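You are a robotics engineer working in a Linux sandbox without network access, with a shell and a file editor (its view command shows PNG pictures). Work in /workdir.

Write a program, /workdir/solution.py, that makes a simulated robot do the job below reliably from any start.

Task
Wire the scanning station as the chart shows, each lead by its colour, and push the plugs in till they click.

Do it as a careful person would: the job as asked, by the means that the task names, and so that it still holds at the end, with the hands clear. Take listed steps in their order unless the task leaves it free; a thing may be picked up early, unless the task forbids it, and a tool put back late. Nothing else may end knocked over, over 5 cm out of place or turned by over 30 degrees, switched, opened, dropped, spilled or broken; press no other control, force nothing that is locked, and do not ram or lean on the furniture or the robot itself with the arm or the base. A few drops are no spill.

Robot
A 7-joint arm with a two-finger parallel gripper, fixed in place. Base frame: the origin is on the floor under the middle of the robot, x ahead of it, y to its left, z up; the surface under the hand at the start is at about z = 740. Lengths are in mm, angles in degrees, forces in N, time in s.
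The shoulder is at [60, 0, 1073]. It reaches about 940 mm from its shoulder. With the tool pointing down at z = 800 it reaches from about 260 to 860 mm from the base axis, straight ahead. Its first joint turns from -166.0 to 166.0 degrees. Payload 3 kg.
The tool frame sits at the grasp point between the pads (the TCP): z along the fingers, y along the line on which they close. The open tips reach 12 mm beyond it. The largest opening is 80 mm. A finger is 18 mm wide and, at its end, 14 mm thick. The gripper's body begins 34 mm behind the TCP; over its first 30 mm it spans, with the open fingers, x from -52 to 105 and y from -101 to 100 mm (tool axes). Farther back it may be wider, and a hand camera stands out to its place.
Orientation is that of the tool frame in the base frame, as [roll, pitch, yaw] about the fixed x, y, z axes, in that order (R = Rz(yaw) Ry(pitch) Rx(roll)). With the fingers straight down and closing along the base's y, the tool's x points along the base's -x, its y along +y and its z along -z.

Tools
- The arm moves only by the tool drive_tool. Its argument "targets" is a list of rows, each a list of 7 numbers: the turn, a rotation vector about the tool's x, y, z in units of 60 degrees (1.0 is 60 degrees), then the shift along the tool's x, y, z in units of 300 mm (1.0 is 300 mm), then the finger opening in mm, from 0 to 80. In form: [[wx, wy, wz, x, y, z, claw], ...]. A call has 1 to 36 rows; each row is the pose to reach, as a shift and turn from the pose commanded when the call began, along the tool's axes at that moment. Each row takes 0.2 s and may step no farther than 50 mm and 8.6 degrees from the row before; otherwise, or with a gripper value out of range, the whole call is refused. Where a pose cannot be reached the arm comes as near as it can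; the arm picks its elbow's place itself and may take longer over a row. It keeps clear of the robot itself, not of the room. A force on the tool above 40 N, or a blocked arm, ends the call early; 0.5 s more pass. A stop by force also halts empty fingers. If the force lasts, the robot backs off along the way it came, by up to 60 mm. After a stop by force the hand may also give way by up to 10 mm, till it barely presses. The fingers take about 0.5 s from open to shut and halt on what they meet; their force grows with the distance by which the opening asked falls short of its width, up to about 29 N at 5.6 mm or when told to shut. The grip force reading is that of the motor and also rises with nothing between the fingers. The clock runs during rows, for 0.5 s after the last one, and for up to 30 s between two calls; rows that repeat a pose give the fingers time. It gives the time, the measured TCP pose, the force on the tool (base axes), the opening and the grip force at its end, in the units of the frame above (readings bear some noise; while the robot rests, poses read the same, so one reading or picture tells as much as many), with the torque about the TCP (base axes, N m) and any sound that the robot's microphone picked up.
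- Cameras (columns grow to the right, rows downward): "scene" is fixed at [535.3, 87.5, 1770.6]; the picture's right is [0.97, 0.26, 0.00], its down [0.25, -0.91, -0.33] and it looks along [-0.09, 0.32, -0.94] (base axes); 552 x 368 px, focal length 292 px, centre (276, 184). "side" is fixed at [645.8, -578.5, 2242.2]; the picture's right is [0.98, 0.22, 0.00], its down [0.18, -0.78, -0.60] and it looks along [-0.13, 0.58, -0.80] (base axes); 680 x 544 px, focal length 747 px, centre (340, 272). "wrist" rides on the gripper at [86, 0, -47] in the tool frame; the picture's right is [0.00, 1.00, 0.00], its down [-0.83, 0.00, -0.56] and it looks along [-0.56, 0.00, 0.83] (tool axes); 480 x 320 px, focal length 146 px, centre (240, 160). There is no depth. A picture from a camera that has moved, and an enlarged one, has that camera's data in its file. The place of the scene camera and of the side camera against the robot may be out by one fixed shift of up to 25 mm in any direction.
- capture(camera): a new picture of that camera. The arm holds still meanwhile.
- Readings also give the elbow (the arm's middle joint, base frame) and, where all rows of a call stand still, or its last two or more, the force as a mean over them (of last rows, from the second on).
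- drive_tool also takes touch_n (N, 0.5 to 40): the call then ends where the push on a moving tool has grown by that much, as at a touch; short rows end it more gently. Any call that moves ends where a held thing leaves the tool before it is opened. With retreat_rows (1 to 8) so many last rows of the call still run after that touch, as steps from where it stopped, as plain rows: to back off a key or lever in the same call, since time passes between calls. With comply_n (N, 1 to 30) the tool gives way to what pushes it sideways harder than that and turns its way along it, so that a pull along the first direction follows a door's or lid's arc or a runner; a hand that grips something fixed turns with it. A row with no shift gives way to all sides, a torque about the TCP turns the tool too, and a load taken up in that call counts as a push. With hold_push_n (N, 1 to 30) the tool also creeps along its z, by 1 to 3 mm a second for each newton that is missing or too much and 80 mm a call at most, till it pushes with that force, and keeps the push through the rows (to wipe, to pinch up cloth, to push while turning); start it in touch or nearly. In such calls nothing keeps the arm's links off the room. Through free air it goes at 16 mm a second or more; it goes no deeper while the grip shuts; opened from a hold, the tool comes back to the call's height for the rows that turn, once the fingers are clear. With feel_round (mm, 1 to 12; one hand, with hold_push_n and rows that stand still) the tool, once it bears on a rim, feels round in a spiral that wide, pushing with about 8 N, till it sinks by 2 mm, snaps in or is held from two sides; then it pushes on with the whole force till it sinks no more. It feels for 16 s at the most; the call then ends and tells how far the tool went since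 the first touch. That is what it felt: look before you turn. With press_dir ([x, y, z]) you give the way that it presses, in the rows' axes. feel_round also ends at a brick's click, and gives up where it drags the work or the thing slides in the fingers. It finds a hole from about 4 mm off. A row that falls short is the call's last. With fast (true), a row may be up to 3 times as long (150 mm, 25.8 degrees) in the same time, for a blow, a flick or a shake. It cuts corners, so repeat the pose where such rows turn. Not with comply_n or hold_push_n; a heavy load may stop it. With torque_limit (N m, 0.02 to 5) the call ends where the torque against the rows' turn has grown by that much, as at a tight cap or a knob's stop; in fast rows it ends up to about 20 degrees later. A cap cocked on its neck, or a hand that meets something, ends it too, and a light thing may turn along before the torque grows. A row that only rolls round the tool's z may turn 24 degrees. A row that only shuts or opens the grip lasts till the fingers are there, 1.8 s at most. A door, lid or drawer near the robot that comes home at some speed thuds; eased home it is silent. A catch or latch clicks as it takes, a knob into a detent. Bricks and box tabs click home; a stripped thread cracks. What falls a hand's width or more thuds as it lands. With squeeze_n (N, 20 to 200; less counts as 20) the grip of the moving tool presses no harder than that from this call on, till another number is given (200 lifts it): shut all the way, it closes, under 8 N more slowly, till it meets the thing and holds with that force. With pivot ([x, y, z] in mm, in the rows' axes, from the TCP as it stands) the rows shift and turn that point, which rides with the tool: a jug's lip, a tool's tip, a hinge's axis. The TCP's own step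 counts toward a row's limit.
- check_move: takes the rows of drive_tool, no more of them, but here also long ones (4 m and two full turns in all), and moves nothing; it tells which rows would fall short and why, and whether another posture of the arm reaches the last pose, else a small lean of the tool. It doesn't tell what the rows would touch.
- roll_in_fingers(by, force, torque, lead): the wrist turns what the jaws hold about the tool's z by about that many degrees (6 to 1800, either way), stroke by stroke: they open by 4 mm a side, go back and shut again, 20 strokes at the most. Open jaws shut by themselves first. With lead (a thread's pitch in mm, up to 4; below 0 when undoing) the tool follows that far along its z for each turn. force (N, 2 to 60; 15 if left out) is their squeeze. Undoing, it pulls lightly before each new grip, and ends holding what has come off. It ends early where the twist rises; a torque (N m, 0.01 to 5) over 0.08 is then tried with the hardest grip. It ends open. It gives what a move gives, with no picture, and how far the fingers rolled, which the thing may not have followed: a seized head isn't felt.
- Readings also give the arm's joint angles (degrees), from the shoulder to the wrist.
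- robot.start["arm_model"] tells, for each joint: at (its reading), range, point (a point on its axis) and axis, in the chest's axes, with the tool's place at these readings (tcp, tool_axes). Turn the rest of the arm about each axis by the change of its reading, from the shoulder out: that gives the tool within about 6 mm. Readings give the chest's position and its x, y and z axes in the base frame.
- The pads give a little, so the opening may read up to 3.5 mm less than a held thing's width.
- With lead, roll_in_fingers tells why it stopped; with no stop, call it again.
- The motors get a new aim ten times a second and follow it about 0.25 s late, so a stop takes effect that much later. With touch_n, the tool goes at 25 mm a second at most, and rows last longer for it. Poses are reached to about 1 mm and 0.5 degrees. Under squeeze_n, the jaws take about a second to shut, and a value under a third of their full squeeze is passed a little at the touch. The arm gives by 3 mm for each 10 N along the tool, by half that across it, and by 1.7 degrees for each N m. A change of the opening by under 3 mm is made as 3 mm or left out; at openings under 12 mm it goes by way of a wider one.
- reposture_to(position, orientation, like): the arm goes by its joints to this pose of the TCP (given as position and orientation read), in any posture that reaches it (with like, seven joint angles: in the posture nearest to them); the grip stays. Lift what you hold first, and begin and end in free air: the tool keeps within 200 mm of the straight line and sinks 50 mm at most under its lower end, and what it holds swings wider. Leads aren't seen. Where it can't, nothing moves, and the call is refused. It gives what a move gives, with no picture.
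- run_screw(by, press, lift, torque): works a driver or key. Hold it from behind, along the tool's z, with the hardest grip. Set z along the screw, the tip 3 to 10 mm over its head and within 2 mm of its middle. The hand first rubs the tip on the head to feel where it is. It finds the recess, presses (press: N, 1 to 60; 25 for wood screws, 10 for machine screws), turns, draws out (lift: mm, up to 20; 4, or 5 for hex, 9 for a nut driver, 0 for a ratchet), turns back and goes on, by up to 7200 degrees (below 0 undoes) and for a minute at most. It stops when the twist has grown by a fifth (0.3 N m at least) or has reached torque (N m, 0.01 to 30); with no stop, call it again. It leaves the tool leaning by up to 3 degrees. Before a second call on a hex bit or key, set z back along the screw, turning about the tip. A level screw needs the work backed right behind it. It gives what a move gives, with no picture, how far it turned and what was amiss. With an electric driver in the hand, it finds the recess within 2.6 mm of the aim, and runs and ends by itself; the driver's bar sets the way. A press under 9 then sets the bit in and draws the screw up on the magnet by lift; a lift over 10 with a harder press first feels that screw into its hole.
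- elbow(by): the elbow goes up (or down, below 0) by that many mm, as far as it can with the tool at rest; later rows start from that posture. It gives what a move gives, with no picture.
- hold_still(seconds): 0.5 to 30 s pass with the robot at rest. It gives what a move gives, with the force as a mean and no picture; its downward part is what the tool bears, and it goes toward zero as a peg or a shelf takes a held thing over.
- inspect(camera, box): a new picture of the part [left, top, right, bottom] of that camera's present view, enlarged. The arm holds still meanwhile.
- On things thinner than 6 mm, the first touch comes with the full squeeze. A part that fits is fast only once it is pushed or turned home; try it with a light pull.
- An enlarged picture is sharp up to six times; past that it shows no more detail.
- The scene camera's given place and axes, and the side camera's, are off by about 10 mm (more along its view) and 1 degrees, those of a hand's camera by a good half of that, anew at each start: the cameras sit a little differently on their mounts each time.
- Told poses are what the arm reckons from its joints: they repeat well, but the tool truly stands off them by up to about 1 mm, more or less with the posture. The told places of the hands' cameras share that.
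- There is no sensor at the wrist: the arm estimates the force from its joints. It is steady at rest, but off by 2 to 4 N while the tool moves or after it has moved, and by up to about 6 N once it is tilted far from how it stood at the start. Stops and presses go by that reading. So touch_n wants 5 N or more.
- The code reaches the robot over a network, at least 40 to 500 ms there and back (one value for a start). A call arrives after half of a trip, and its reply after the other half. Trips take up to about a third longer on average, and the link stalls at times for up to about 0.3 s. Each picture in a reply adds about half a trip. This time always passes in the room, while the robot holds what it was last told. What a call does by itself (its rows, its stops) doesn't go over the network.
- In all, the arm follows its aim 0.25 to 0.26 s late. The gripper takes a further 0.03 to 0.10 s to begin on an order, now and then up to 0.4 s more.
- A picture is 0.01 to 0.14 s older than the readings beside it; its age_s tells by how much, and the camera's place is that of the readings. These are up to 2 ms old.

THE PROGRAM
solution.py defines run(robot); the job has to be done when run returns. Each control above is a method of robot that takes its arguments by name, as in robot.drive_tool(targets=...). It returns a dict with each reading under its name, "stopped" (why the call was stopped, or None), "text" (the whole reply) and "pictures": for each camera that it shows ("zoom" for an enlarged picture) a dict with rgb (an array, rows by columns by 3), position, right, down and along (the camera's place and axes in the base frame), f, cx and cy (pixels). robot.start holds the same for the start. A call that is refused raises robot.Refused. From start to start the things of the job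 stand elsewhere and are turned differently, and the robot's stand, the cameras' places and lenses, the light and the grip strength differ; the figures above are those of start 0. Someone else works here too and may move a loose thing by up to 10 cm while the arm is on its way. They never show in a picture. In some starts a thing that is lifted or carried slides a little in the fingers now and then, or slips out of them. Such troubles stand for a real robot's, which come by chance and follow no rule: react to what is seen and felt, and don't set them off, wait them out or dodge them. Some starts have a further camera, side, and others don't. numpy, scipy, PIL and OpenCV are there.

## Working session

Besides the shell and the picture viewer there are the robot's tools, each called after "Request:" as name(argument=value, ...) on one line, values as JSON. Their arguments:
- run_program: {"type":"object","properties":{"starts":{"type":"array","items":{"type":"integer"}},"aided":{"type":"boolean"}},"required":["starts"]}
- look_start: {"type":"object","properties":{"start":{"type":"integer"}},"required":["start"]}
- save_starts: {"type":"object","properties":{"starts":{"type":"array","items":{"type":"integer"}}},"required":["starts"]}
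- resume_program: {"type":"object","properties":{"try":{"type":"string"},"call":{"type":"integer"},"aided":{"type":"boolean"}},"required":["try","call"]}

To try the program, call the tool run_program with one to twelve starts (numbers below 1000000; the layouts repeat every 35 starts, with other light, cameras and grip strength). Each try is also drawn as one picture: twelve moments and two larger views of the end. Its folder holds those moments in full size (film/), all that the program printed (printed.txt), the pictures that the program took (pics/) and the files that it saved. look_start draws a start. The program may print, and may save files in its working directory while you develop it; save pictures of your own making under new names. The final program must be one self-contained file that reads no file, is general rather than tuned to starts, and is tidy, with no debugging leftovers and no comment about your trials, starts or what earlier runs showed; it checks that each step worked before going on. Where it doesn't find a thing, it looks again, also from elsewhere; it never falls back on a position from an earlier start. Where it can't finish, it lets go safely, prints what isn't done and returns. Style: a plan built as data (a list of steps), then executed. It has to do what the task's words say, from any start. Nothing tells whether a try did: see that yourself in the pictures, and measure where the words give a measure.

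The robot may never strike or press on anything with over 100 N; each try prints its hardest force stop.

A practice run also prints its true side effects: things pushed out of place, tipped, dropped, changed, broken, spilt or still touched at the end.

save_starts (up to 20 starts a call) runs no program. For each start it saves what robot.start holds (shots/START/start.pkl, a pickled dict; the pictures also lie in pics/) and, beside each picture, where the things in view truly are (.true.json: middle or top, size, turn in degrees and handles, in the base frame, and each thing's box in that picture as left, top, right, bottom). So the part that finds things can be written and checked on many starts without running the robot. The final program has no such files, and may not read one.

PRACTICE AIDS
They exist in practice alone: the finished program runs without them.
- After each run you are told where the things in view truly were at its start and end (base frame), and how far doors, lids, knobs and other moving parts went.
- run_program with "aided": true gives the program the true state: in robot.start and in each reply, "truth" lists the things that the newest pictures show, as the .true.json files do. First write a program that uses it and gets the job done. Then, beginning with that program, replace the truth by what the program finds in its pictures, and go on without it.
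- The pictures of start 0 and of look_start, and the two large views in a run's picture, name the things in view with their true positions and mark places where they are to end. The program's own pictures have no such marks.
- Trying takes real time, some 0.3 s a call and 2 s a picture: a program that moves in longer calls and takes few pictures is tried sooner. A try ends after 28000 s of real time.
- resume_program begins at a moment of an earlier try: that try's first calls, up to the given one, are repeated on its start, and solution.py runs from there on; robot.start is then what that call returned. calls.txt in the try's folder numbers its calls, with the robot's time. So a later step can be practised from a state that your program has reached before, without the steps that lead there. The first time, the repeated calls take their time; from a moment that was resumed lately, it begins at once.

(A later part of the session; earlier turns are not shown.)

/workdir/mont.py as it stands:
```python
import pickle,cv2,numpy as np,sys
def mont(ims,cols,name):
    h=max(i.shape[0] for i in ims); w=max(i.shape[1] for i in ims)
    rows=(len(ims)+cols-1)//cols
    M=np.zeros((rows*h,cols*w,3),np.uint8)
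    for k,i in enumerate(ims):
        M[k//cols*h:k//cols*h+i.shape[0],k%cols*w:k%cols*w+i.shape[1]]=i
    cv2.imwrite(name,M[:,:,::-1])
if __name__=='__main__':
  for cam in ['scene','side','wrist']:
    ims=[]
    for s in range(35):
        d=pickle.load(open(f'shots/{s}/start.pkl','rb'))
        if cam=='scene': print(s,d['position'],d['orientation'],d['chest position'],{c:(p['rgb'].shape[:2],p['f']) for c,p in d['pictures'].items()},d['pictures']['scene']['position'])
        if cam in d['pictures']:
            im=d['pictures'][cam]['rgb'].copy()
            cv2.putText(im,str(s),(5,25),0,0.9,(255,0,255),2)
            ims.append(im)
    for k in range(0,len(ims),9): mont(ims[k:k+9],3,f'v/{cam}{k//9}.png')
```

Request:
run_program(starts=[210,211,212,213,214,215,216,217,218,219,220,221])

```text
start 210: the program ran to its end; ended at 815 s after 422 calls; force stops 0; side effects: none; picture: runs/035_start210/film.png
truly, at the start (base frame, mm): red lead middle [152.0, 448.0, 743.0]; red plug middle [224.0, 546.0, 746.0], turned -54.0 degrees; red plug middle [266.0, 488.0, 746.0], turned -54.0 degrees; black lead middle [602.0, 50.0, 743.0]; black plug middle [623.0, 169.0, 746.0], turned -28.0 degrees; black plug middle [687.0, 135.0, 746.0], turned -28.0 degrees; green lead middle [275.0, 380.0, 743.0]; green plug middle [331.0, 488.0, 746.0], turned -44.0 degrees; green plug middle [382.0, 438.0, 746.0], turned -45.0 degrees; yellow lead middle [399.0, 257.0, 743.0]; yellow plug middle [448.0, 370.0, 747.0], turned -41.0 degrees; yellow plug middle [503.0, 323.0, 747.0], turned -41.0 degrees; blue lead middle [41.0, 538.0, 742.0]; blue plug middle [131.0, 621.0, 747.0], turned -65.0 degrees; blue plug middle [162.0, 556.0, 747.0],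 turned -65.0 degrees
truly, at the end (base frame, mm): red lead middle [233.0, 540.0, 759.0]; red plug middle [275.0, 657.0, 782.0], turned -45.0 degrees; red plug middle [337.0, 594.0, 782.0], turned -45.0 degrees; black lead middle [315.0, 457.0, 761.0]; black plug middle [375.0, 556.0, 782.0], turned -45.0 degrees; black plug middle [428.0, 503.0, 782.0], turned -45.0 degrees; green lead middle [274.0, 515.0, 763.0]; green plug middle [229.0, 702.0, 782.0], turned -45.0 degrees; green plug middle [465.0, 466.0, 782.0], turned -46.0 degrees; yellow lead middle [532.0, 253.0, 756.0]; yellow plug middle [503.0, 431.0, 782.0], turned -45.0 degrees; yellow plug middle [706.0, 228.0, 782.0], turned -45.0 degrees; blue lead middle [506.0, 267.0, 760.0]; blue plug middle [540.0, 394.0, 782.0], turned -45.0 degrees; blue plug middle [619.0, 315.0, 782.0], turned -45.0 degrees
All ten plugs are home.

start 211: the program ran to its end; ended at 927 s after 502 calls; force stops 0; side effects: none; picture: runs/035_start211/film.png
truly, at the start (base frame, mm): red lead middle [349.0, 365.0, 743.0]; red plug middle [365.0, 485.0, 746.0], turned -25.0 degrees; red plug middle [430.0, 455.0, 746.0], turned -25.0 degrees; black lead middle [676.0, 65.0, 743.0]; black plug middle [776.0, 133.0, 746.0], turned -74.0 degrees; black plug middle [796.0, 63.0, 746.0], turned -74.0 degrees; green lead middle [516.0, 256.0, 744.0]; green plug middle [541.0, 374.0, 746.0], turned -28.0 degrees; green plug middle [605.0, 340.0, 746.0], turned -28.0 degrees; yellow lead middle [591.0, 155.0, 745.0]; yellow plug middle [662.0, 253.0, 748.0], turned -52.0 degrees; yellow plug middle [704.0, 205.0, 747.0], turned -53.0 degrees; blue lead middle [211.0, 541.0, 743.0]; blue plug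 middle [299.0, 625.0, 747.0], turned -63.0 degrees; blue plug middle [331.0, 561.0, 747.0], turned -63.0 degrees
truly, at the end (base frame, mm): red lead middle [372.0, 471.0, 759.0]; red plug middle [416.0, 586.0, 782.0], turned -45.0 degrees; red plug middle [478.0, 524.0, 782.0], turned -45.0 degrees; black lead middle [457.0, 387.0, 761.0]; black plug middle [517.0, 486.0, 782.0], turned -45.0 degrees; black plug middle [570.0, 432.0, 782.0], turned -45.0 degrees; green lead middle [415.0, 445.0, 762.0]; green plug middle [370.0, 631.0, 782.0], turned -44.0 degrees; green plug middle [606.0, 396.0, 782.0], turned -45.0 degrees; yellow lead middle [674.0, 182.0, 756.0]; yellow plug middle [645.0, 360.0, 782.0], turned -45.0 degrees; yellow plug middle [847.0, 157.0, 782.0], turned -45.0 degrees; blue lead middle [647.0, 196.0, 760.0]; blue plug middle [681.0, 323.0, 782.0], turned -45.0 degrees; blue plug middle [760.0, 244.0, 782.0], turned -45.0 degrees
All ten plugs are home.

start 212: the program ran to its end; ended at 841 s after 481 calls; force stops 0; side effects: none; picture: runs/035_start212/film.png
truly, at the start (base frame, mm): red lead middle [197.0, 402.0, 741.0]; red plug middle [249.0, 511.0, 747.0], turned -43.0 degrees; red plug middle [300.0, 463.0, 747.0], turned -42.0 degrees; black lead middle [522.0, 266.0, 743.0]; black plug middle [592.0, 364.0, 746.0], turned -53.0 degrees; black plug middle [635.0, 306.0, 746.0], turned -53.0 degrees; green lead middle [250.0, 483.0, 743.0]; green plug middle [353.0, 548.0, 746.0], turned -75.0 degrees; green plug middle [371.0, 478.0, 746.0], turned -73.0 degrees; yellow lead middle [347.0, 407.0, 744.0]; yellow plug middle [463.0, 483.0, 747.0], turned -76.0 degrees; yellow plug middle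 [480.0, 413.0, 747.0], turned -76.0 degrees; blue lead middle [53.0, 748.0, 743.0]; blue plug middle [150.0, 822.0, 747.0], turned -70.0 degrees; blue plug middle [175.0, 754.0, 747.0], turned -70.0 degrees
truly, at the end (base frame, mm): red lead middle [227.0, 616.0, 759.0]; red plug middle [275.0, 727.0, 782.0], turned -45.0 degrees; red plug middle [337.0, 665.0, 782.0], turned -45.0 degrees; black lead middle [315.0, 528.0, 760.0]; black plug middle [375.0, 627.0, 781.0], turned -45.0 degrees; black plug middle [428.0, 574.0, 782.0], turned -45.0 degrees; green lead middle [273.0, 587.0, 762.0]; green plug middle [229.0, 773.0, 782.0], turned -44.0 degrees; green plug middle [465.0, 537.0, 782.0], turned -46.0 degrees; yellow lead middle [526.0, 315.0, 759.0]; yellow plug middle [503.0, 501.0, 782.0], turned -45.0 degrees; yellow plug middle [706.0, 299.0, 782.0], turned -46.0 degrees; blue lead middle [506.0, 337.0, 761.0]; blue plug middle [540.0, 465.0, 782.0], turned -45.0 degrees; blue plug middle [619.0, 386.0, 782.0], turned -45.0 degrees
All ten plugs are home.

start 213: the program ran to its end; ended at 864 s after 445 calls; force stops 0; side effects: none; picture: runs/035_start213/film.png
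truly, at the start (base frame, mm): red lead middle [284.0, 473.0, 743.0]; red plug middle [276.0, 593.0, 746.0], turned -14.0 degrees; red plug middle [346.0, 576.0, 746.0], turned -14.0 degrees; black lead middle [474.0, 175.0, 742.0]; black plug middle [578.0, 236.0, 746.0], turned -77.0 degrees; black plug middle [594.0, 166.0, 746.0], turned -77.0 degrees; green lead middle [407.0, 389.0, 743.0]; green plug middle [462.0, 497.0, 746.0], turned -44.0 degrees; green plug middle [514.0, 447.0, 746.0], turned -44.0 degrees; yellow lead middle [498.0, 247.0, 744.0]; yellow plug middle [568.0, 364.0, 747.0], turned -45.0 degrees; yellow plug middle [619.0, 313.0, 747.0], turned -45.0 degrees; blue lead middle [74.0, 505.0, 739.0]; blue plug middle [138.0, 609.0, 747.0], turned -49.0 degrees; blue plug middle [185.0, 554.0, 747.0], turned -49.0 degrees
truly, at the end (base frame, mm): red lead middle [231.0, 613.0, 759.0]; red plug middle [275.0, 727.0, 782.0], turned -45.0 degrees; red plug middle [337.0, 665.0, 782.0], turned -45.0 degrees; black lead middle [315.0, 528.0, 761.0]; black plug middle [375.0, 627.0, 782.0], turned -45.0 degrees; black plug middle [428.0, 574.0, 783.0], turned -45.0 degrees; green lead middle [274.0, 585.0, 763.0]; green plug middle [229.0, 773.0, 782.0], turned -44.0 degrees; green plug middle [464.0, 537.0, 782.0], turned -47.0 degrees; yellow lead middle [522.0, 319.0, 759.0]; yellow plug middle [503.0, 502.0, 782.0], turned -45.0 degrees; yellow plug middle [706.0, 299.0, 782.0], turned -45.0 degrees; blue lead middle [506.0, 337.0, 761.0]; blue plug middle [540.0, 465.0, 782.0], turned -45.0 degrees; blue plug middle [619.0, 386.0, 782.0], turned -45.0 degrees
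Trying again: the hand had no room to take the green plug.
All ten plugs are home.

start 214: the program ran to its end; ended at 874 s after 506 calls; force stops 0; side effects: none; picture: runs/035_start214/film.png
truly, at the start (base frame, mm): red lead middle [319.0, 475.0, 743.0]; red plug middle [387.0, 575.0, 746.0], turned -52.0 degrees; red plug middle [432.0, 518.0, 746.0], turned -52.0 degrees; black lead middle [606.0, 138.0, 743.0]; black plug middle [673.0, 239.0, 746.0], turned -51.0 degrees; black plug middle [718.0, 183.0, 746.0], turned -51.0 degrees; green lead middle [405.0, 304.0, 744.0]; green plug middle [432.0, 422.0, 746.0], turned -29.0 degrees; green plug middle [494.0, 387.0, 746.0], turned -29.0 degrees; yellow lead middle [450.0, 231.0, 743.0]; yellow plug middle [516.0, 334.0, 748.0], turned -50.0 degrees; yellow plug middle [563.0, 280.0, 747.0], turned -49.0 degrees; blue lead middle [167.0, 609.0, 743.0]; blue plug middle [190.0, 729.0, 747.0], turned -28.0 degrees; blue plug middle [254.0, 695.0, 747.0], turned -28.0 degrees
truly, at the end (base frame, mm): red lead middle [267.0, 576.0, 759.0]; red plug middle [310.0, 692.0, 782.0], turned -45.0 degrees; red plug middle [372.0, 630.0, 782.0], turned -45.0 degrees; black lead middle [351.0, 492.0, 761.0]; black plug middle [410.0, 592.0, 782.0], turned -45.0 degrees; black plug middle [464.0, 539.0, 782.0], turned -45.0 degrees; green lead middle [309.0, 551.0, 762.0]; green plug middle [264.0, 737.0, 782.0], turned -43.0 degrees; green plug middle [500.0, 502.0, 782.0], turned -45.0 degrees; yellow lead middle [569.0, 288.0, 756.0]; yellow plug middle [539.0, 466.0, 782.0], turned -45.0 degrees; yellow plug middle [741.0, 263.0, 782.0], turned -45.0 degrees; blue lead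 middle [542.0, 302.0, 760.0]; blue plug middle [575.0, 429.0, 782.0], turned -45.0 degrees; blue plug middle [654.0, 350.0, 782.0], turned -45.0 degrees
All ten plugs are home.

start 215: the program ran to its end; ended at 910 s after 474 calls; force stops 0; side effects: none; picture: runs/035_start215/film.png
truly, at the start (base frame, mm): red lead middle [345.0, 417.0, 743.0]; red plug middle [379.0, 533.0, 746.0], turned -34.0 degrees; red plug middle [438.0, 493.0, 746.0], turned -34.0 degrees; black lead middle [694.0, 101.0, 743.0]; black plug middle [789.0, 175.0, 746.0], turned -70.0 degrees; black plug middle [814.0, 107.0, 746.0], turned -70.0 degrees; green lead middle [475.0, 313.0, 743.0]; green plug middle [539.0, 417.0, 746.0], turned -49.0 degrees; green plug middle [587.0, 363.0, 746.0], turned -49.0 degrees; yellow lead middle [542.0, 272.0, 744.0]; yellow plug middle [667.0, 327.0, 747.0], turned -82.0 degrees; yellow plug middle [677.0, 256.0, 747.0], turned -82.0 degrees; blue lead middle [260.0, 540.0, 743.0]; blue plug middle [256.0, 662.0, 747.0], turned -15.0 degrees; blue plug middle [325.0, 643.0, 747.0], turned -15.0 degrees
truly, at the end (base frame, mm): red lead middle [371.0, 543.0, 759.0]; red plug middle [416.0, 657.0, 782.0], turned -45.0 degrees; red plug middle [478.0, 594.0, 782.0], turned -45.0 degrees; black lead middle [457.0, 457.0, 761.0]; black plug middle [517.0, 556.0, 782.0], turned -45.0 degrees; black plug middle [570.0, 503.0, 782.0], turned -45.0 degrees; green lead middle [415.0, 516.0, 763.0]; green plug middle [370.0, 702.0, 782.0], turned -44.0 degrees; green plug middle [606.0, 467.0, 782.0], turned -46.0 degrees; yellow lead middle [665.0, 247.0, 759.0]; yellow plug middle [644.0, 431.0, 782.0],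 turned -45.0 degrees; yellow plug middle [847.0, 228.0, 782.0], turned -46.0 degrees; blue lead middle [648.0, 266.0, 761.0]; blue plug middle [681.0, 394.0, 782.0], turned -45.0 degrees; blue plug middle [760.0, 315.0, 782.0], turned -45.0 degrees
All ten plugs are home.

start 216: the program ran to its end; ended at 722 s after 422 calls; force stops 0; side effects: none; picture: runs/035_start216/film.png
truly, at the start (base frame, mm): red lead middle [316.0, 467.0, 743.0]; red plug middle [316.0, 588.0, 746.0], turned -17.0 degrees; red plug middle [384.0, 566.0, 746.0], turned -17.0 degrees; black lead middle [614.0, 122.0, 744.0]; black plug middle [710.0, 197.0, 747.0], turned -69.0 degrees; black plug middle [734.0, 128.0, 746.0], turned -70.0 degrees; green lead middle [428.0, 372.0, 743.0]; green plug middle [494.0, 474.0, 746.0], turned -50.0 degrees; green plug middle [540.0, 419.0, 746.0], turned -50.0 degrees; yellow lead middle [650.0, 202.0, 743.0]; yellow plug middle [672.0, 322.0, 747.0], turned -26.0 degrees; yellow plug middle [737.0, 290.0, 747.0], turned -26.0 degrees; blue lead middle [183.0, 676.0, 743.0]; blue plug middle [279.0, 751.0, 747.0], turned -69.0 degrees; blue plug middle [304.0, 684.0, 747.0], turned -69.0 degrees
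truly, at the end (base frame, mm): red lead middle [337.0, 577.0, 759.0]; red plug middle [381.0, 692.0, 782.0], turned -45.0 degrees; red plug middle [443.0, 630.0, 782.0], turned -45.0 degrees; black lead middle [421.0, 492.0, 761.0]; black plug middle [481.0, 592.0, 782.0], turned -45.0 degrees; black plug middle [534.0, 539.0, 782.0], turned -45.0 degrees; green lead middle [380.0, 550.0, 762.0]; green plug middle [335.0, 737.0, 782.0], turned -44.0 degrees; green plug middle [571.0, 502.0, 782.0], turned -46.0 degrees; yellow lead middle [637.0, 290.0, 756.0]; yellow plug middle [609.0, 466.0, 782.0], turned -45.0 degrees; yellow plug middle [812.0, 263.0, 782.0], turned -45.0 degrees; blue lead middle [612.0, 302.0, 760.0]; blue plug middle [646.0, 429.0, 783.0], turned -45.0 degrees; blue plug middle [725.0, 350.0, 782.0], turned -45.0 degrees
All ten plugs are home.

start 217: the program ran to its end; ended at 820 s after 478 calls; force stops 0; side effects: none; picture: runs/035_start217/film.png
truly, at the start (base frame, mm): red lead middle [252.0, 495.0, 743.0]; red plug middle [265.0, 602.0, 746.0], turned -35.0 degrees; red plug middle [345.0, 589.0, 746.0], turned -28.0 degrees; black lead middle [554.0, 205.0, 743.0]; black plug middle [619.0, 306.0, 746.0], turned -50.0 degrees; black plug middle [665.0, 250.0, 746.0], turned -50.0 degrees; green lead middle [271.0, 442.0, 745.0]; green plug middle [369.0, 514.0, 747.0], turned -71.0 degrees; green plug middle [393.0, 445.0, 746.0], turned -71.0 degrees; yellow lead middle [446.0, 347.0, 743.0]; yellow plug middle [496.0, 460.0, 747.0], turned -41.0 degrees; yellow plug middle [550.0, 412.0, 747.0], turned -41.0 degrees; blue lead middle [34.0, 721.0, 743.0]; blue plug middle [137.0, 787.0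, 747.0], turned -74.0 degrees; blue plug middle [156.0, 718.0, 747.0], turned -74.0 degrees
truly, at the end (base frame, mm): red lead middle [225.0, 618.0, 759.0]; red plug middle [275.0, 727.0, 782.0], turned -45.0 degrees; red plug middle [337.0, 665.0, 782.0], turned -45.0 degrees; black lead middle [316.0, 527.0, 762.0]; black plug middle [375.0, 627.0, 782.0], turned -45.0 degrees; black plug middle [428.0, 574.0, 783.0], turned -45.0 degrees; green lead middle [272.0, 586.0, 761.0]; green plug middle [229.0, 773.0, 782.0], turned -44.0 degrees; green plug middle [465.0, 537.0, 783.0], turned -46.0 degrees; yellow lead middle [532.0, 325.0, 757.0]; yellow plug middle [503.0, 501.0, 782.0], turned -44.0 degrees; yellow plug middle [706.0, 299.0, 782.0], turned -45.0 degrees; blue lead middle [506.0, 337.0, 760.0]; blue plug middle [540.0, 465.0, 782.0], turned -45.0 degrees; blue plug middle [619.0, 386.0, 782.0], turned -45.0 degrees
All ten plugs are home.

start 218: the program ran to its end; ended at 939 s after 480 calls; force stops 0; side effects: none; picture: runs/035_start218/film.png
truly, at the start (base frame, mm): red lead middle [221.0, 495.0, 748.0]; red plug middle [286.0, 597.0, 746.0], turned -50.0 degrees; red plug middle [333.0, 542.0, 746.0], turned -50.0 degrees; black lead middle [546.0, 80.0, 743.0]; black plug middle [616.0, 179.0, 746.0], turned -53.0 degrees; black plug middle [659.0, 121.0, 746.0], turned -53.0 degrees; green lead middle [336.0, 344.0, 743.0]; green plug middle [439.0, 407.0, 746.0], turned -76.0 degrees; green plug middle [457.0, 337.0, 746.0], turned -76.0 degrees; yellow lead middle [426.0, 163.0, 742.0]; yellow plug middle [494.0, 266.0, 747.0], turned -50.0 degrees; yellow plug middle [540.0, 211.0, 747.0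], turned -51.0 degrees; blue lead middle [137.0, 399.0, 741.0]; blue plug middle [179.0, 514.0, 747.0], turned -37.0 degrees; blue plug middle [236.0, 470.0, 747.0], turned -37.0 degrees
truly, at the end (base frame, mm): red lead middle [287.0, 498.0, 763.0]; red plug middle [310.0, 621.0, 782.0], turned -45.0 degrees; red plug middle [372.0, 559.0, 782.0], turned -45.0 degrees; black lead middle [352.0, 419.0, 760.0]; black plug middle [410.0, 521.0, 781.0], turned -46.0 degrees; black plug middle [464.0, 468.0, 782.0], turned -45.0 degrees; green lead middle [305.0, 474.0, 757.0]; green plug middle [264.0, 667.0, 782.0], turned -45.0 degrees; green plug middle [500.0, 431.0, 782.0], turned -46.0 degrees; yellow lead middle [567.0, 218.0, 756.0]; yellow plug middle [538.0, 396.0, 782.0], turned -45.0 degrees; yellow plug middle [741.0, 193.0, 782.0], turned -45.0 degrees; blue lead middle [541.0, 231.0, 761.0]; blue plug middle [575.0, 359.0, 782.0], turned -45.0 degrees; blue plug middle [654.0, 280.0, 782.0], turned -45.0 degrees
All ten plugs are home.

start 219: the program ran to its end; ended at 1053 s after 559 calls; force stops 0; side effects: none; picture: runs/035_start219/film.png
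truly, at the start (base frame, mm): red lead middle [229.0, 479.0, 747.0]; red plug middle [315.0, 558.0, 746.0], turned 137.0 degrees; red plug middle [312.0, 429.0, 746.0], turned 53.0 degrees; black lead middle [610.0, 63.0, 744.0]; black plug middle [702.0, 137.0, 746.0], turned -72.0 degrees; black plug middle [733.0, 69.0, 746.0], turned -69.0 degrees; green lead middle [366.0, 315.0, 743.0]; green plug middle [376.0, 427.0, 746.0], turned -29.0 degrees; green plug middle [479.0, 405.0, 746.0], turned -39.0 degrees; yellow lead middle [519.0, 139.0, 744.0]; yellow plug middle [551.0, 256.0, 747.0], turned -28.0 degrees; yellow plug middle [614.0, 222.0, 747.0], turned -30.0 degrees; blue lead middle [174.0, 558.0, 743.0]; blue plug middle [228.0, 668.0, 747.0], turned -43.0 degrees; blue plug middle [280.0, 619.0, 747.0], turned -43.0 degrees
truly, at the end (base frame, mm): red lead middle [358.0, 517.0, 770.0]; red plug middle [381.0, 621.0, 782.0], turned 135.0 degrees; red plug middle [443.0, 559.0, 783.0], turned 135.0 degrees; black lead middle [422.0, 422.0, 760.0]; black plug middle [481.0, 521.0, 782.0], turned -45.0 degrees; black plug middle [534.0, 468.0, 782.0], turned -45.0 degrees; green lead middle [376.0, 478.0, 756.0]; green plug middle [335.0, 667.0, 782.0], turned -44.0 degrees; green plug middle [571.0, 431.0, 782.0], turned -46.0 degrees; yellow lead middle [638.0, 218.0, 756.0]; yellow plug middle [609.0, 396.0, 782.0], turned -45.0 degrees; yellow plug middle [812.0, 193.0, 782.0], turned -45.0 degrees; blue lead middle [612.0, 231.0, 760.0]; blue plug middle [646.0, 359.0, 782.0], turned -45.0 degrees; blue plug middle [725.0, 280.0, 782.0], turned -45.0 degrees
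All ten plugs are home.

start 220: the program ran to its end; ended at 978 s after 552 calls; force stops 0; side effects: none; picture: runs/035_start220/film.png
truly, at the start (base frame, mm): red lead middle [317.0, 454.0, 743.0]; red plug middle [319.0, 575.0, 746.0], turned -19.0 degrees; red plug middle [388.0, 552.0, 746.0], turned -19.0 degrees; black lead middle [561.0, 74.0, 742.0]; black plug middle [636.0, 165.0, 747.0], turned -60.0 degrees; black plug middle [676.0, 111.0, 746.0], turned -55.0 degrees; green lead middle [453.0, 301.0, 743.0]; green plug middle [500.0, 413.0, 746.0], turned -40.0 degrees; green plug middle [555.0, 367.0, 746.0], turned -40.0 degrees; yellow lead middle [533.0, 163.0, 744.0]; yellow plug middle [571.0, 279.0, 747.0], turned -33.0 degrees; yellow plug middle [631.0, 240.0, 747.0], turned -34.0 degrees; blue lead middle [94.0, 522.0, 742.0]; blue plug middle [184.0, 605.0, 747.0], turned -64.0 degrees; blue plug middle [215.0, 540.0, 747.0], turned -64.0 degrees
truly, at the end (base frame, mm): red lead middle [296.0, 546.0, 760.0]; red plug middle [345.0, 656.0, 782.0], turned -45.0 degrees; red plug middle [407.0, 594.0, 783.0], turned -45.0 degrees; black lead middle [386.0, 457.0, 761.0]; black plug middle [446.0, 556.0, 782.0], turned -45.0 degrees; black plug middle [499.0, 503.0, 783.0], turned -45.0 degrees; green lead middle [344.0, 516.0, 763.0]; green plug middle [300.0, 702.0, 782.0], turned -44.0 degrees; green plug middle [535.0, 467.0, 782.0], turned -47.0 degrees; yellow lead middle [600.0, 255.0, 757.0]; yellow plug middle [574.0, 431.0, 783.0], turned -44.0 degrees; yellow plug middle [777.0, 228.0, 782.0], turned -45.0 degrees; blue lead middle [577.0, 267.0, 760.0]; blue plug middle [610.0, 394.0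, 782.0], turned -45.0 degrees; blue plug middle [690.0, 315.0, 782.0], turned -45.0 degrees
All ten plugs are home.

start 221: the program ran to its end; ended at 795 s after 422 calls; force stops 0; side effects: none; picture: runs/035_start221/film.png
truly, at the start (base frame, mm): red lead middle [134.0, 549.0, 743.0]; red plug middle [244.0, 599.0, 746.0], turned -83.0 degrees; red plug middle [253.0, 527.0, 746.0], turned -83.0 degrees; black lead middle [573.0, 96.0, 743.0]; black plug middle [624.0, 206.0, 746.0], turned -42.0 degrees; black plug middle [677.0, 157.0, 746.0], turned -42.0 degrees; green lead middle [322.0, 379.0, 743.0]; green plug middle [386.0, 475.0, 746.0], turned -40.0 degrees; green plug middle [441.0, 429.0, 746.0], turned -40.0 degrees; yellow lead middle [422.0, 192.0, 743.0]; yellow plug middle [403.0, 314.0, 747.0], turned -8.0 degrees; yellow plug middle [475.0, 304.0, 747.0], turned -8.0 degrees; blue lead middle [26.0, 656.0, 743.0]; blue plug middle [117.0, 737.0, 747.0], turned -66.0 degrees; blue plug middle [147.0, 671.0, 747.0], turned -66.0 degrees
truly, at the end (base frame, mm): red lead middle [197.0, 576.0, 759.0]; red plug middle [239.0, 692.0, 782.0], turned -45.0 degrees; red plug middle [302.0, 630.0, 782.0], turned -45.0 degrees; black lead middle [280.0, 492.0, 762.0]; black plug middle [340.0, 592.0, 782.0], turned -45.0 degrees; black plug middle [393.0, 538.0, 783.0], turned -45.0 degrees; green lead middle [236.0, 552.0, 763.0]; green plug middle [194.0, 738.0, 782.0], turned -45.0 degrees; green plug middle [430.0, 502.0, 782.0], turned -45.0 degrees; yellow lead middle [497.0, 288.0, 756.0]; yellow plug middle [468.0, 466.0, 782.0], turned -45.0 degrees; yellow plug middle [671.0, 263.0, 782.0],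 turned -45.0 degrees; blue lead middle [471.0, 302.0, 760.0]; blue plug middle [504.0, 429.0, 782.0], turned -45.0 degrees; blue plug middle [584.0, 350.0, 782.0], turned -45.0 degrees
All ten plugs are home.
```

View /workdir/runs/035_start219/film.png

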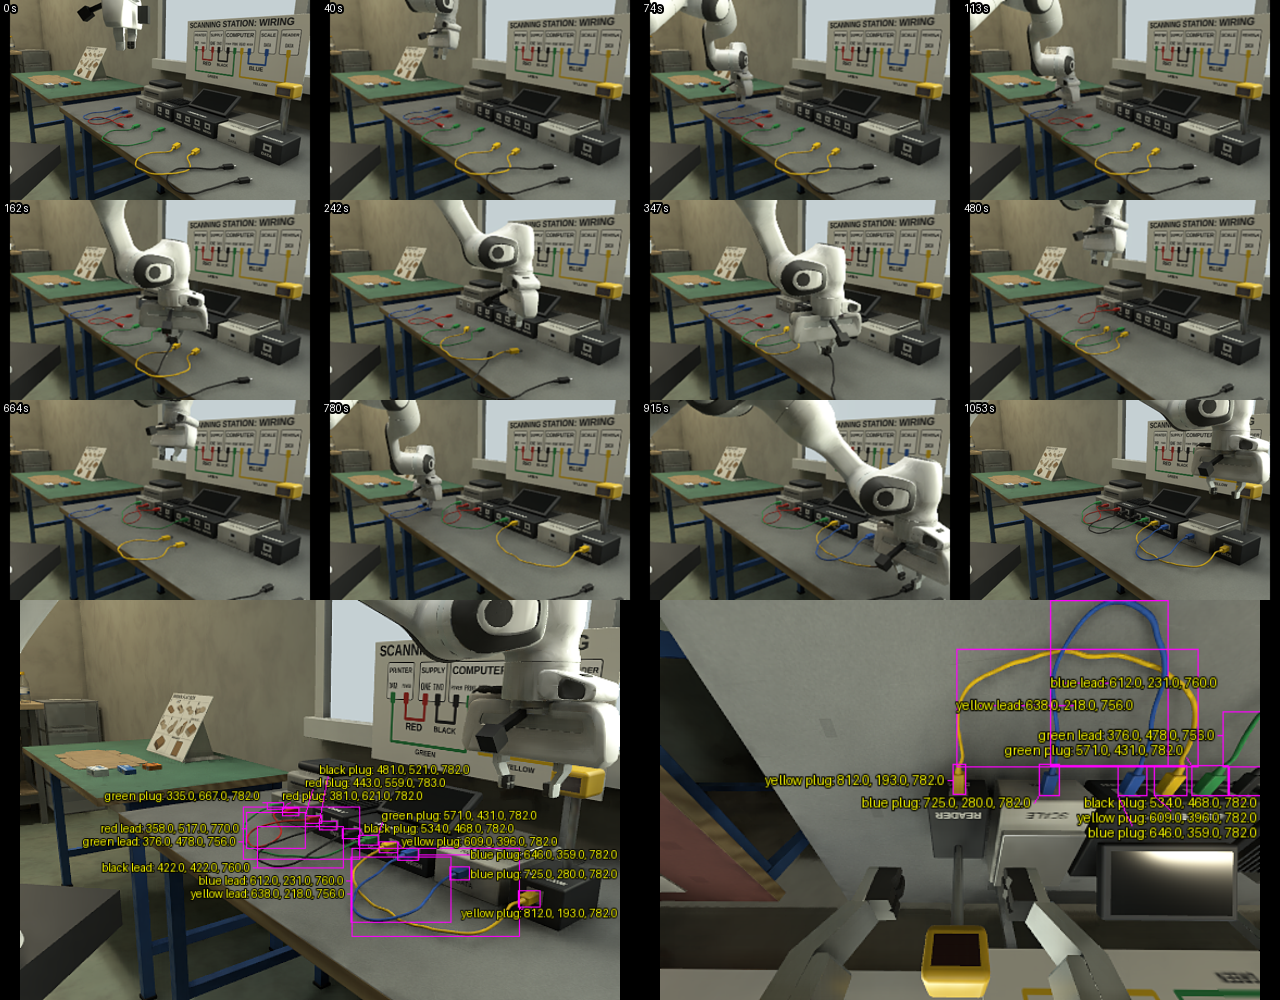

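```bash
cd /workdir; ls runs/035_start219 runs/035_start219/film; cat runs/035_start219/printed.txt; tail -3 runs/035_start219/calls.txt
```

```text
runs/035_start219:
calls.txt
film
film.png
pics
printed.txt
solution.py

runs/035_start219/film:
00_0s.png
01_40s.png
02_74s.png
03_113s.png
04_162s.png
05_242s.png
06_347s.png
07_480s.png
08_664s.png
09_780s.png
10_915s.png
11_1053s.png
All ten plugs are home.
557 1051.3 s drive_tool
558 1051.5 s inspect
559 1052.6 s drive_tool
```

```bash
cd /workdir; cat > /tmp/chk.py <<'E'
import numpy as np
D={210:"275 657 337 594 375 556 428 503 229 702 465 466 503 431 706 228 540 394 619 315",
211:"416 586 478 524 517 486 570 432 370 631 606 396 645 360 847 157 681 323 760 244",
212:"275 727 337 665 375 627 428 574 229 773 465 537 503 501 706 299 540 465 619 386",
213:"275 727 337 665 375 627 428 574 229 773 464 537 503 502 706 299 540 465 619 386",
214:"310 692 372 630 410 592 464 539 264 737 500 502 539 466 741 263 575 429 654 350",
215:"416 657 478 594 517 556 570 503 370 702 606 467 644 431 847 228 681 394 760 315",
216:"381 692 443 630 481 592 534 539 335 737 571 502 609 466 812 263 646 429 725 350",
217:"275 727 337 665 375 627 428 574 229 773 465 537 503 501 706 299 540 465 619 386",
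218:"310 621 372 559 410 521 464 468 264 667 500 431 538 396 741 193 575 359 654 280",
219:"381 621 443 559 481 521 534 468 335 667 571 431 609 396 812 193 646 359 725 280",
220:"345 656 407 594 446 556 499 503 300 702 535 467 574 431 777 228 610 394 690 315",
221:"239 692 302 630 340 592 393 538 194 738 430 502 468 466 671 263 504 429 584 350"}
Y=np.array([269.1,180.9,127.1,52.1,334.2,0,-52,-338.8,-104,-216.1]); tip=np.array([10,10,10,10,9,9,13,13,13,13])
for s,t in D.items():
    P=np.array(t.split(),float).reshape(-1,2); x=P@[.7071,.7071]-tip/2; y=P@[-.7071,.7071]-Y
    print(s,'across: worst %.1f'%abs(y-np.median(y)).max(),'depth: worst %.1f'%abs(x-np.median(x)).max())
E
python /tmp/chk.py
python - <<'E'
from PIL import Image
import glob
ims=[]
for s in range(210,222):
    im=Image.open(f'/workdir/runs/035_start{s}/film.png').convert('RGB'); ims.append(im.crop((960,400,1280,600)))
W=Image.new('RGB',(1280,600))
for i,im in enumerate(ims): W.paste(im,((i%4)*320,(i//4)*200))
W.save('/workdir/v/ends.png')
E
```

```text
210 across: worst 0.6 depth: worst 0.6
211 across: worst 0.7 depth: worst 0.7
212 across: worst 0.5 depth: worst 0.4
213 across: worst 0.6 depth: worst 0.5
214 across: worst 0.7 depth: worst 0.7
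215 across: worst 0.6 depth: worst 0.6
216 across: worst 0.9 depth: worst 0.5
217 across: worst 0.5 depth: worst 0.4
218 across: worst 0.6 depth: worst 0.6
219 across: worst 0.6 depth: worst 0.5
220 across: worst 1.1 depth: worst 1.0
221 across: worst 0.5 depth: worst 0.7
```

View /workdir/v/ends.png

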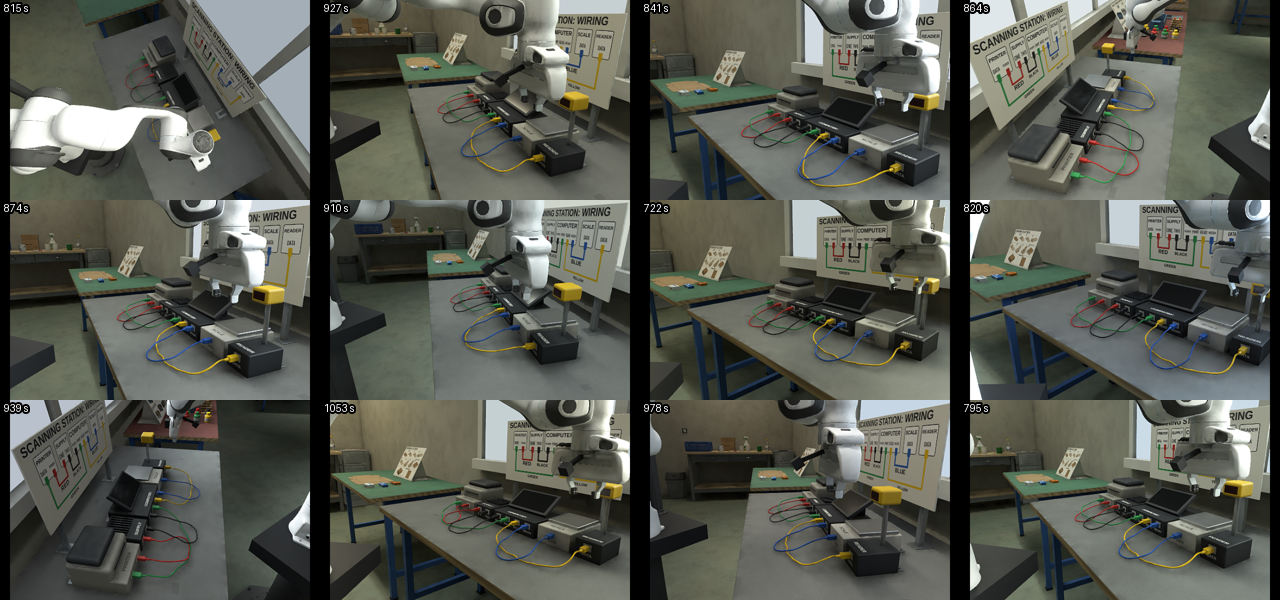

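```bash
cd /workdir; cat lg.sh; cat sv.py; cat src/mk.sh src/z_resume.py; ./lg.sh 034_start193 | grep -v "pair \|\] == \|grip None\| end " | cut -c1-170 | head -70
```

```text
#!/bin/bash
# condensed log: only what is out of the ordinary
for d in "$@"; do echo "#### $d"; python3 - "$d" <<'P'
import sys,re
L=open(f'/workdir/runs/{sys.argv[1]}/dev.log').read().splitlines(); step=''; shown=False
def out(l):
    global shown
    if not shown and step: print(step); shown=True
    print('  ',l[:170])
for i,l in enumerate(L):
    b=l.split('] ',1)[1]
    if b.startswith('=='): step=l; shown=False
    elif b.startswith('row'): (float(b.split()[1])<.75) and out(l)
    elif b.startswith('station'): (int(b.split()[1])<26) and out(l)
    elif b.startswith('seen'):
        q=float(re.search(r'q=(\S+)',b)[1]); p=float(re.search(r'pitch=(\S+)',b)[1]); r=float(re.search(r'roll=(\S+)',b)[1])
        if q<.75 or abs(p)>5 or abs(r)>8 or 'side=1' in b: out(l)
    elif b.startswith('grip'):
        if 'slide=0' not in b or 'None' in b: out(l)
    elif b.startswith('review'):
        q=max(eval(re.search(r'q (\[.*?\])',b)[1])); h=eval(re.search(r'held (\[.*?\])',b)[1]); le=float(b.split('] ')[2].split()[0])
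        if q<.55 or h[2]>13 or le<-6: out(l)
    elif b.startswith('press'): ('False' in b) and out(l)
    elif b.startswith('  feel'): ('snap' not in b) and out(l)
    elif b.startswith('seated'): ('False' in b or float(re.search(r'q=(\S+)',b)[1])<.66) and out(l)
    elif b.startswith('took') or b.startswith('  closed'): pass
    elif b.startswith('move'): (b.split()[1] not in step) and out(l)
    else: out(l)
print('  end',L[-1][:12])
P
done
import sys,glob,cv2,numpy as np
from mont import mont
# sv.py rundir cols scale [indices or call numbers]
D=sys.argv[1]; cols=int(sys.argv[2]); sc=float(sys.argv[3]); fs=sorted(glob.glob(f'runs/{D}/sv*.jpg'))
if len(sys.argv)>4:
    if ':' in sys.argv[4]: a,b=map(int,sys.argv[4].split(':')); fs=[f for f in fs if a<=int(f[-8:-4])<=b]
    else: fs=[f for f in fs if str(int(f[-8:-4])) in sys.argv[4:]]
ims=[]
for f in fs:
    im=cv2.resize(cv2.imread(f)[:,:,::-1],None,fx=sc,fy=sc,interpolation=cv2.INTER_AREA).copy(); im[-2:]=255; im[:,-2:]=255
    cv2.putText(im,f[-8:-4],(3,14),0,.5,(255,0,255),1); ims.append(im)
mont(ims,cols,'v/s.png')
mk () 
{ 
    ./build.sh;
    cat z_resume.py >> ../solution.py;
    grep station /workdir/runs/$1/dev.log | tail -1 | sed -E 's/.*station [0-9]+ (\[.*\]) (\S+) (\[.*\])/ST=(\1,\2,\3)/' >> ../solution.py;
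    cat $2 >> ../solution.py
}


def _resume(robot,origin,heading,mount):
    robot=_Proxy(robot); robot.start=dict(robot.start,pictures={'wrist':dict(rgb=np.zeros((320,480,3)),f=145.6,cx=240,cy=160)})
    arm=Arm(robot); arm.origin=np.array(origin); arm.frame=turn(UP*heading); arm.mount=np.array(mount)
    return arm,Job(arm)
#### 034_start193
   [25|35] SHUFFLE blue on red [-113.0, 201.0, 0.0] 19
   [38|59] move blue -> [-101.0, 167.0]
   [63|106] move blue -> [-125.0, 235.0]
   [66|115]   stop: stopped in row 2: the force on the tool changed by as much as was asked; the commanded pos [-0.8, -1.6, 3.5] 15.5 [-124.9, 235.5, 24.6]
   [75|127] SHUFFLE yellow on green [-152.0, -69.0, 0.0] 28
   [88|148] move yellow -> [-169.0, -37.0]
   [113|192] move yellow -> [-136.0, -101.0]
   [118|204] SHUFFLED
   [133|227] TUG blue [-188.0, 237.0, 13.0] -10 -> [-236.0, 215.0]
   [143|246] SETBACK the hand had no room to take the blue plug gap 16.8
   [157|268] TUG blue [-247.0, 223.0, 13.0] -5 -> [-236.0, 325.0]
   [163|285] SETBACK the fingers did not close on the blue cord alone gap 23.8
   [177|305] TUG blue [-244.0, 227.0, 13.0] -4 -> [-236.0, 325.0]
   [183|320] SETBACK the fingers did not close on the blue cord alone gap 23.8
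   [197|341] TUG blue [-243.0, 230.0, 13.0] -3 -> [-236.0, 330.0]
   [203|357] SETBACK the fingers did not close on the blue cord alone gap 23.8
   [217|377] TUG blue [-246.0, 234.0, 13.0] -1 -> [-236.0, 335.0]
   [223|393] SETBACK the fingers did not close on the blue cord alone gap 23.4
   [237|414] TUG blue [-243.0, 235.0, 13.0] 0 -> [-236.0, 340.0]
   [243|429] SETBACK the fingers did not close on the blue cord alone gap 23.8
   [257|451] TUG blue [-239.0, 238.0, 13.0] 0 -> [-236.0, 335.0]
   [263|467] SETBACK the fingers did not close on the blue cord alone gap 23.4
   [277|489] TUG blue [-242.0, 241.0, 13.0] 2 -> [-236.0, 345.0]
   [283|504] SETBACK the fingers did not close on the blue cord alone gap 23.8
   [347|616] TUG red [-238.0, 238.0, 13.0] 1 -> [-236.0, 335.0]
   [353|631] SETBACK the fingers did not close on the red cord alone gap 23.8
   [367|653] TUG red [-238.0, 235.0, 13.0] 1 -> [-236.0, 335.0]
   [373|668] SETBACK the fingers did not close on the red cord alone gap 23.4
   [387|690] TUG red [-238.0, 233.0, 13.0] 1 -> [-236.0, 335.0]
   [393|706] SETBACK the fingers did not close on the red cord alone gap 24.4
   [407|729] TUG red [-238.0, 232.0, 13.0] 1 -> [-236.0, 335.0]
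   [413|744] SETBACK the fingers did not close on the red cord alone gap 23.4
   [454|814] TUG red [-183.0, 250.0, 13.0] -11 -> [-231.0, 280.0]
   [464|832] SETBACK the hand had no room to take the red plug gap 16.8
   [478|854] TUG red [-217.0, 282.0, 13.0] 14 -> [-236.0, 370.0]
   [488|872] SETBACK the hand had no room to take the red plug gap 16.8
   [502|892] TUG red [-227.0, 364.0, 13.0] 31 -> [-221.0, 305.0]
   [512|910] SETBACK the hand had no room to take the red plug gap 16.8
   [526|929] TUG red [-220.0, 305.0, 13.0] 24 -> [-211.0, 240.0]
   [536|947] SETBACK the hand had no room to take the red plug gap 16.8
   [550|966] TUG red [-207.0, 243.0, 13.0] 13 -> [-236.0, 310.0]
   [560|985] SETBACK the hand had no room to take the red plug gap 16.8
   [574|1008] TUG red [-231.0, 304.0, 13.0] 25 -> [-211.0, 235.0]
   [584|1026] SETBACK the hand had no room to take the red plug gap 16.8
   [598|1046] TUG red [-212.0, 237.0, 13.0] 18 -> [-236.0, 175.0]
   [608|1064] SETBACK the hand had no room to take the red plug gap 16.8
   [622|1086] TUG red [-215.0, 212.0, 13.0] 7 -> [-236.0, 275.0]
   [632|1104] SETBACK the hand had no room to take the red plug gap 16.8
   [675|1181] TUG green [-118.0, -41.0, 13.0] -63 -> [-121.0, 45.0]
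   [685|1202] SETBACK the hand had no room to take the green plug gap 16.2
   [757|1328]   stop: stopped in row 8: the force on the tool changed by as much as was asked; the commanded pos [0.7, -1.4, 3.2] 30.0 [-103.0, 40.2, 26.1]
   [757|1330] SETBACK something kept the fingers from the yellow plug gap 30.0
   [771|1349] seen q=0.85 yellow [-113.6, 41.3, 9.8] hd=84 pitch=-1.4 roll=-10.6 side=0  TRUE [-116.3, 40.4, 8.8] hd=85 tilt=86
   [775|1356]   stop: stopped in row 8: the force on the tool changed by as much as was asked; the commanded pos [0.2, -2.9, 3.6] 22.4 [-113.3, 39.9, 25.0]
   [775|1358] SETBACK something kept the fingers from the yellow plug gap 22.4
   [789|1381] seen q=0.92 yellow [-115.0, 41.3, 11.3] hd=84 pitch=-8.1 roll=-15.5 side=0  TRUE [-117.0, 41.1, 8.8] hd=86 tilt=85
   [789|1381] TUG yellow [-117.0, -6.0, 13.0] 69 -> [-121.0, -55.0]
   [799|1401] SETBACK the hand had no room to take the yellow plug gap 16.5
   [813|1422] seen q=0.91 yellow [-103.8, 18.2, 11.5] hd=77 pitch=-9.1 roll=-17.6 side=0  TRUE [-106.4, 17.7, 9.8] hd=80 tilt=81
   [825|1445] SETBACK the yellow plug lay awkwardly gap 28.1
   [874|1523]   stop: stopped in row 7: the force on the tool changed by as much as was asked; the commanded pos [0.2, -1.6, 2.7] 15.2 [-199.0, 113.3, 41.8]
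   [874|1523]   heard pop
   [875|1531] SETBACK the blue lead caught on something gap 15.2
   [903|1577]   heard pop
   [924|1626] TUG blue [-187.0, 86.0, 13.0] 95 -> [-236.0, 30.0]
   [934|1646] SETBACK the hand had no room to take the blue plug gap 16.8
   [948|1666] TUG blue [-200.0, -10.0, 13.0] 90 -> [-171.0, -55.0]
   [958|1686] SETBACK the hand had no room to take the blue plug gap 16.5
   [972|1706] TUG blue [-121.0, 26.0, 13.0] 66 -> [-146.0, 140.0]
```

```bash
cd /workdir; python - <<'E'
import cv2,glob,numpy as np
from mont import mont
fs=sorted(glob.glob('runs/034_start193/sv*.jpg'))
sel=[f for f in fs if 118<=int(f[-8:-4])<=175 or 440<=int(f[-8:-4])<=520]
ims=[]
for f in sel[:8]:
    im=cv2.imread(f)[:330,130:560,::-1].copy()
    im=cv2.resize(im,None,fx=.75,fy=.75,interpolation=cv2.INTER_AREA)
    cv2.putText(im,f[-8:-4],(3,14),0,.5,(255,0,255),1); ims.append(im)
mont(ims,4,'v/s.png')
E
```

```text
(no output)
```

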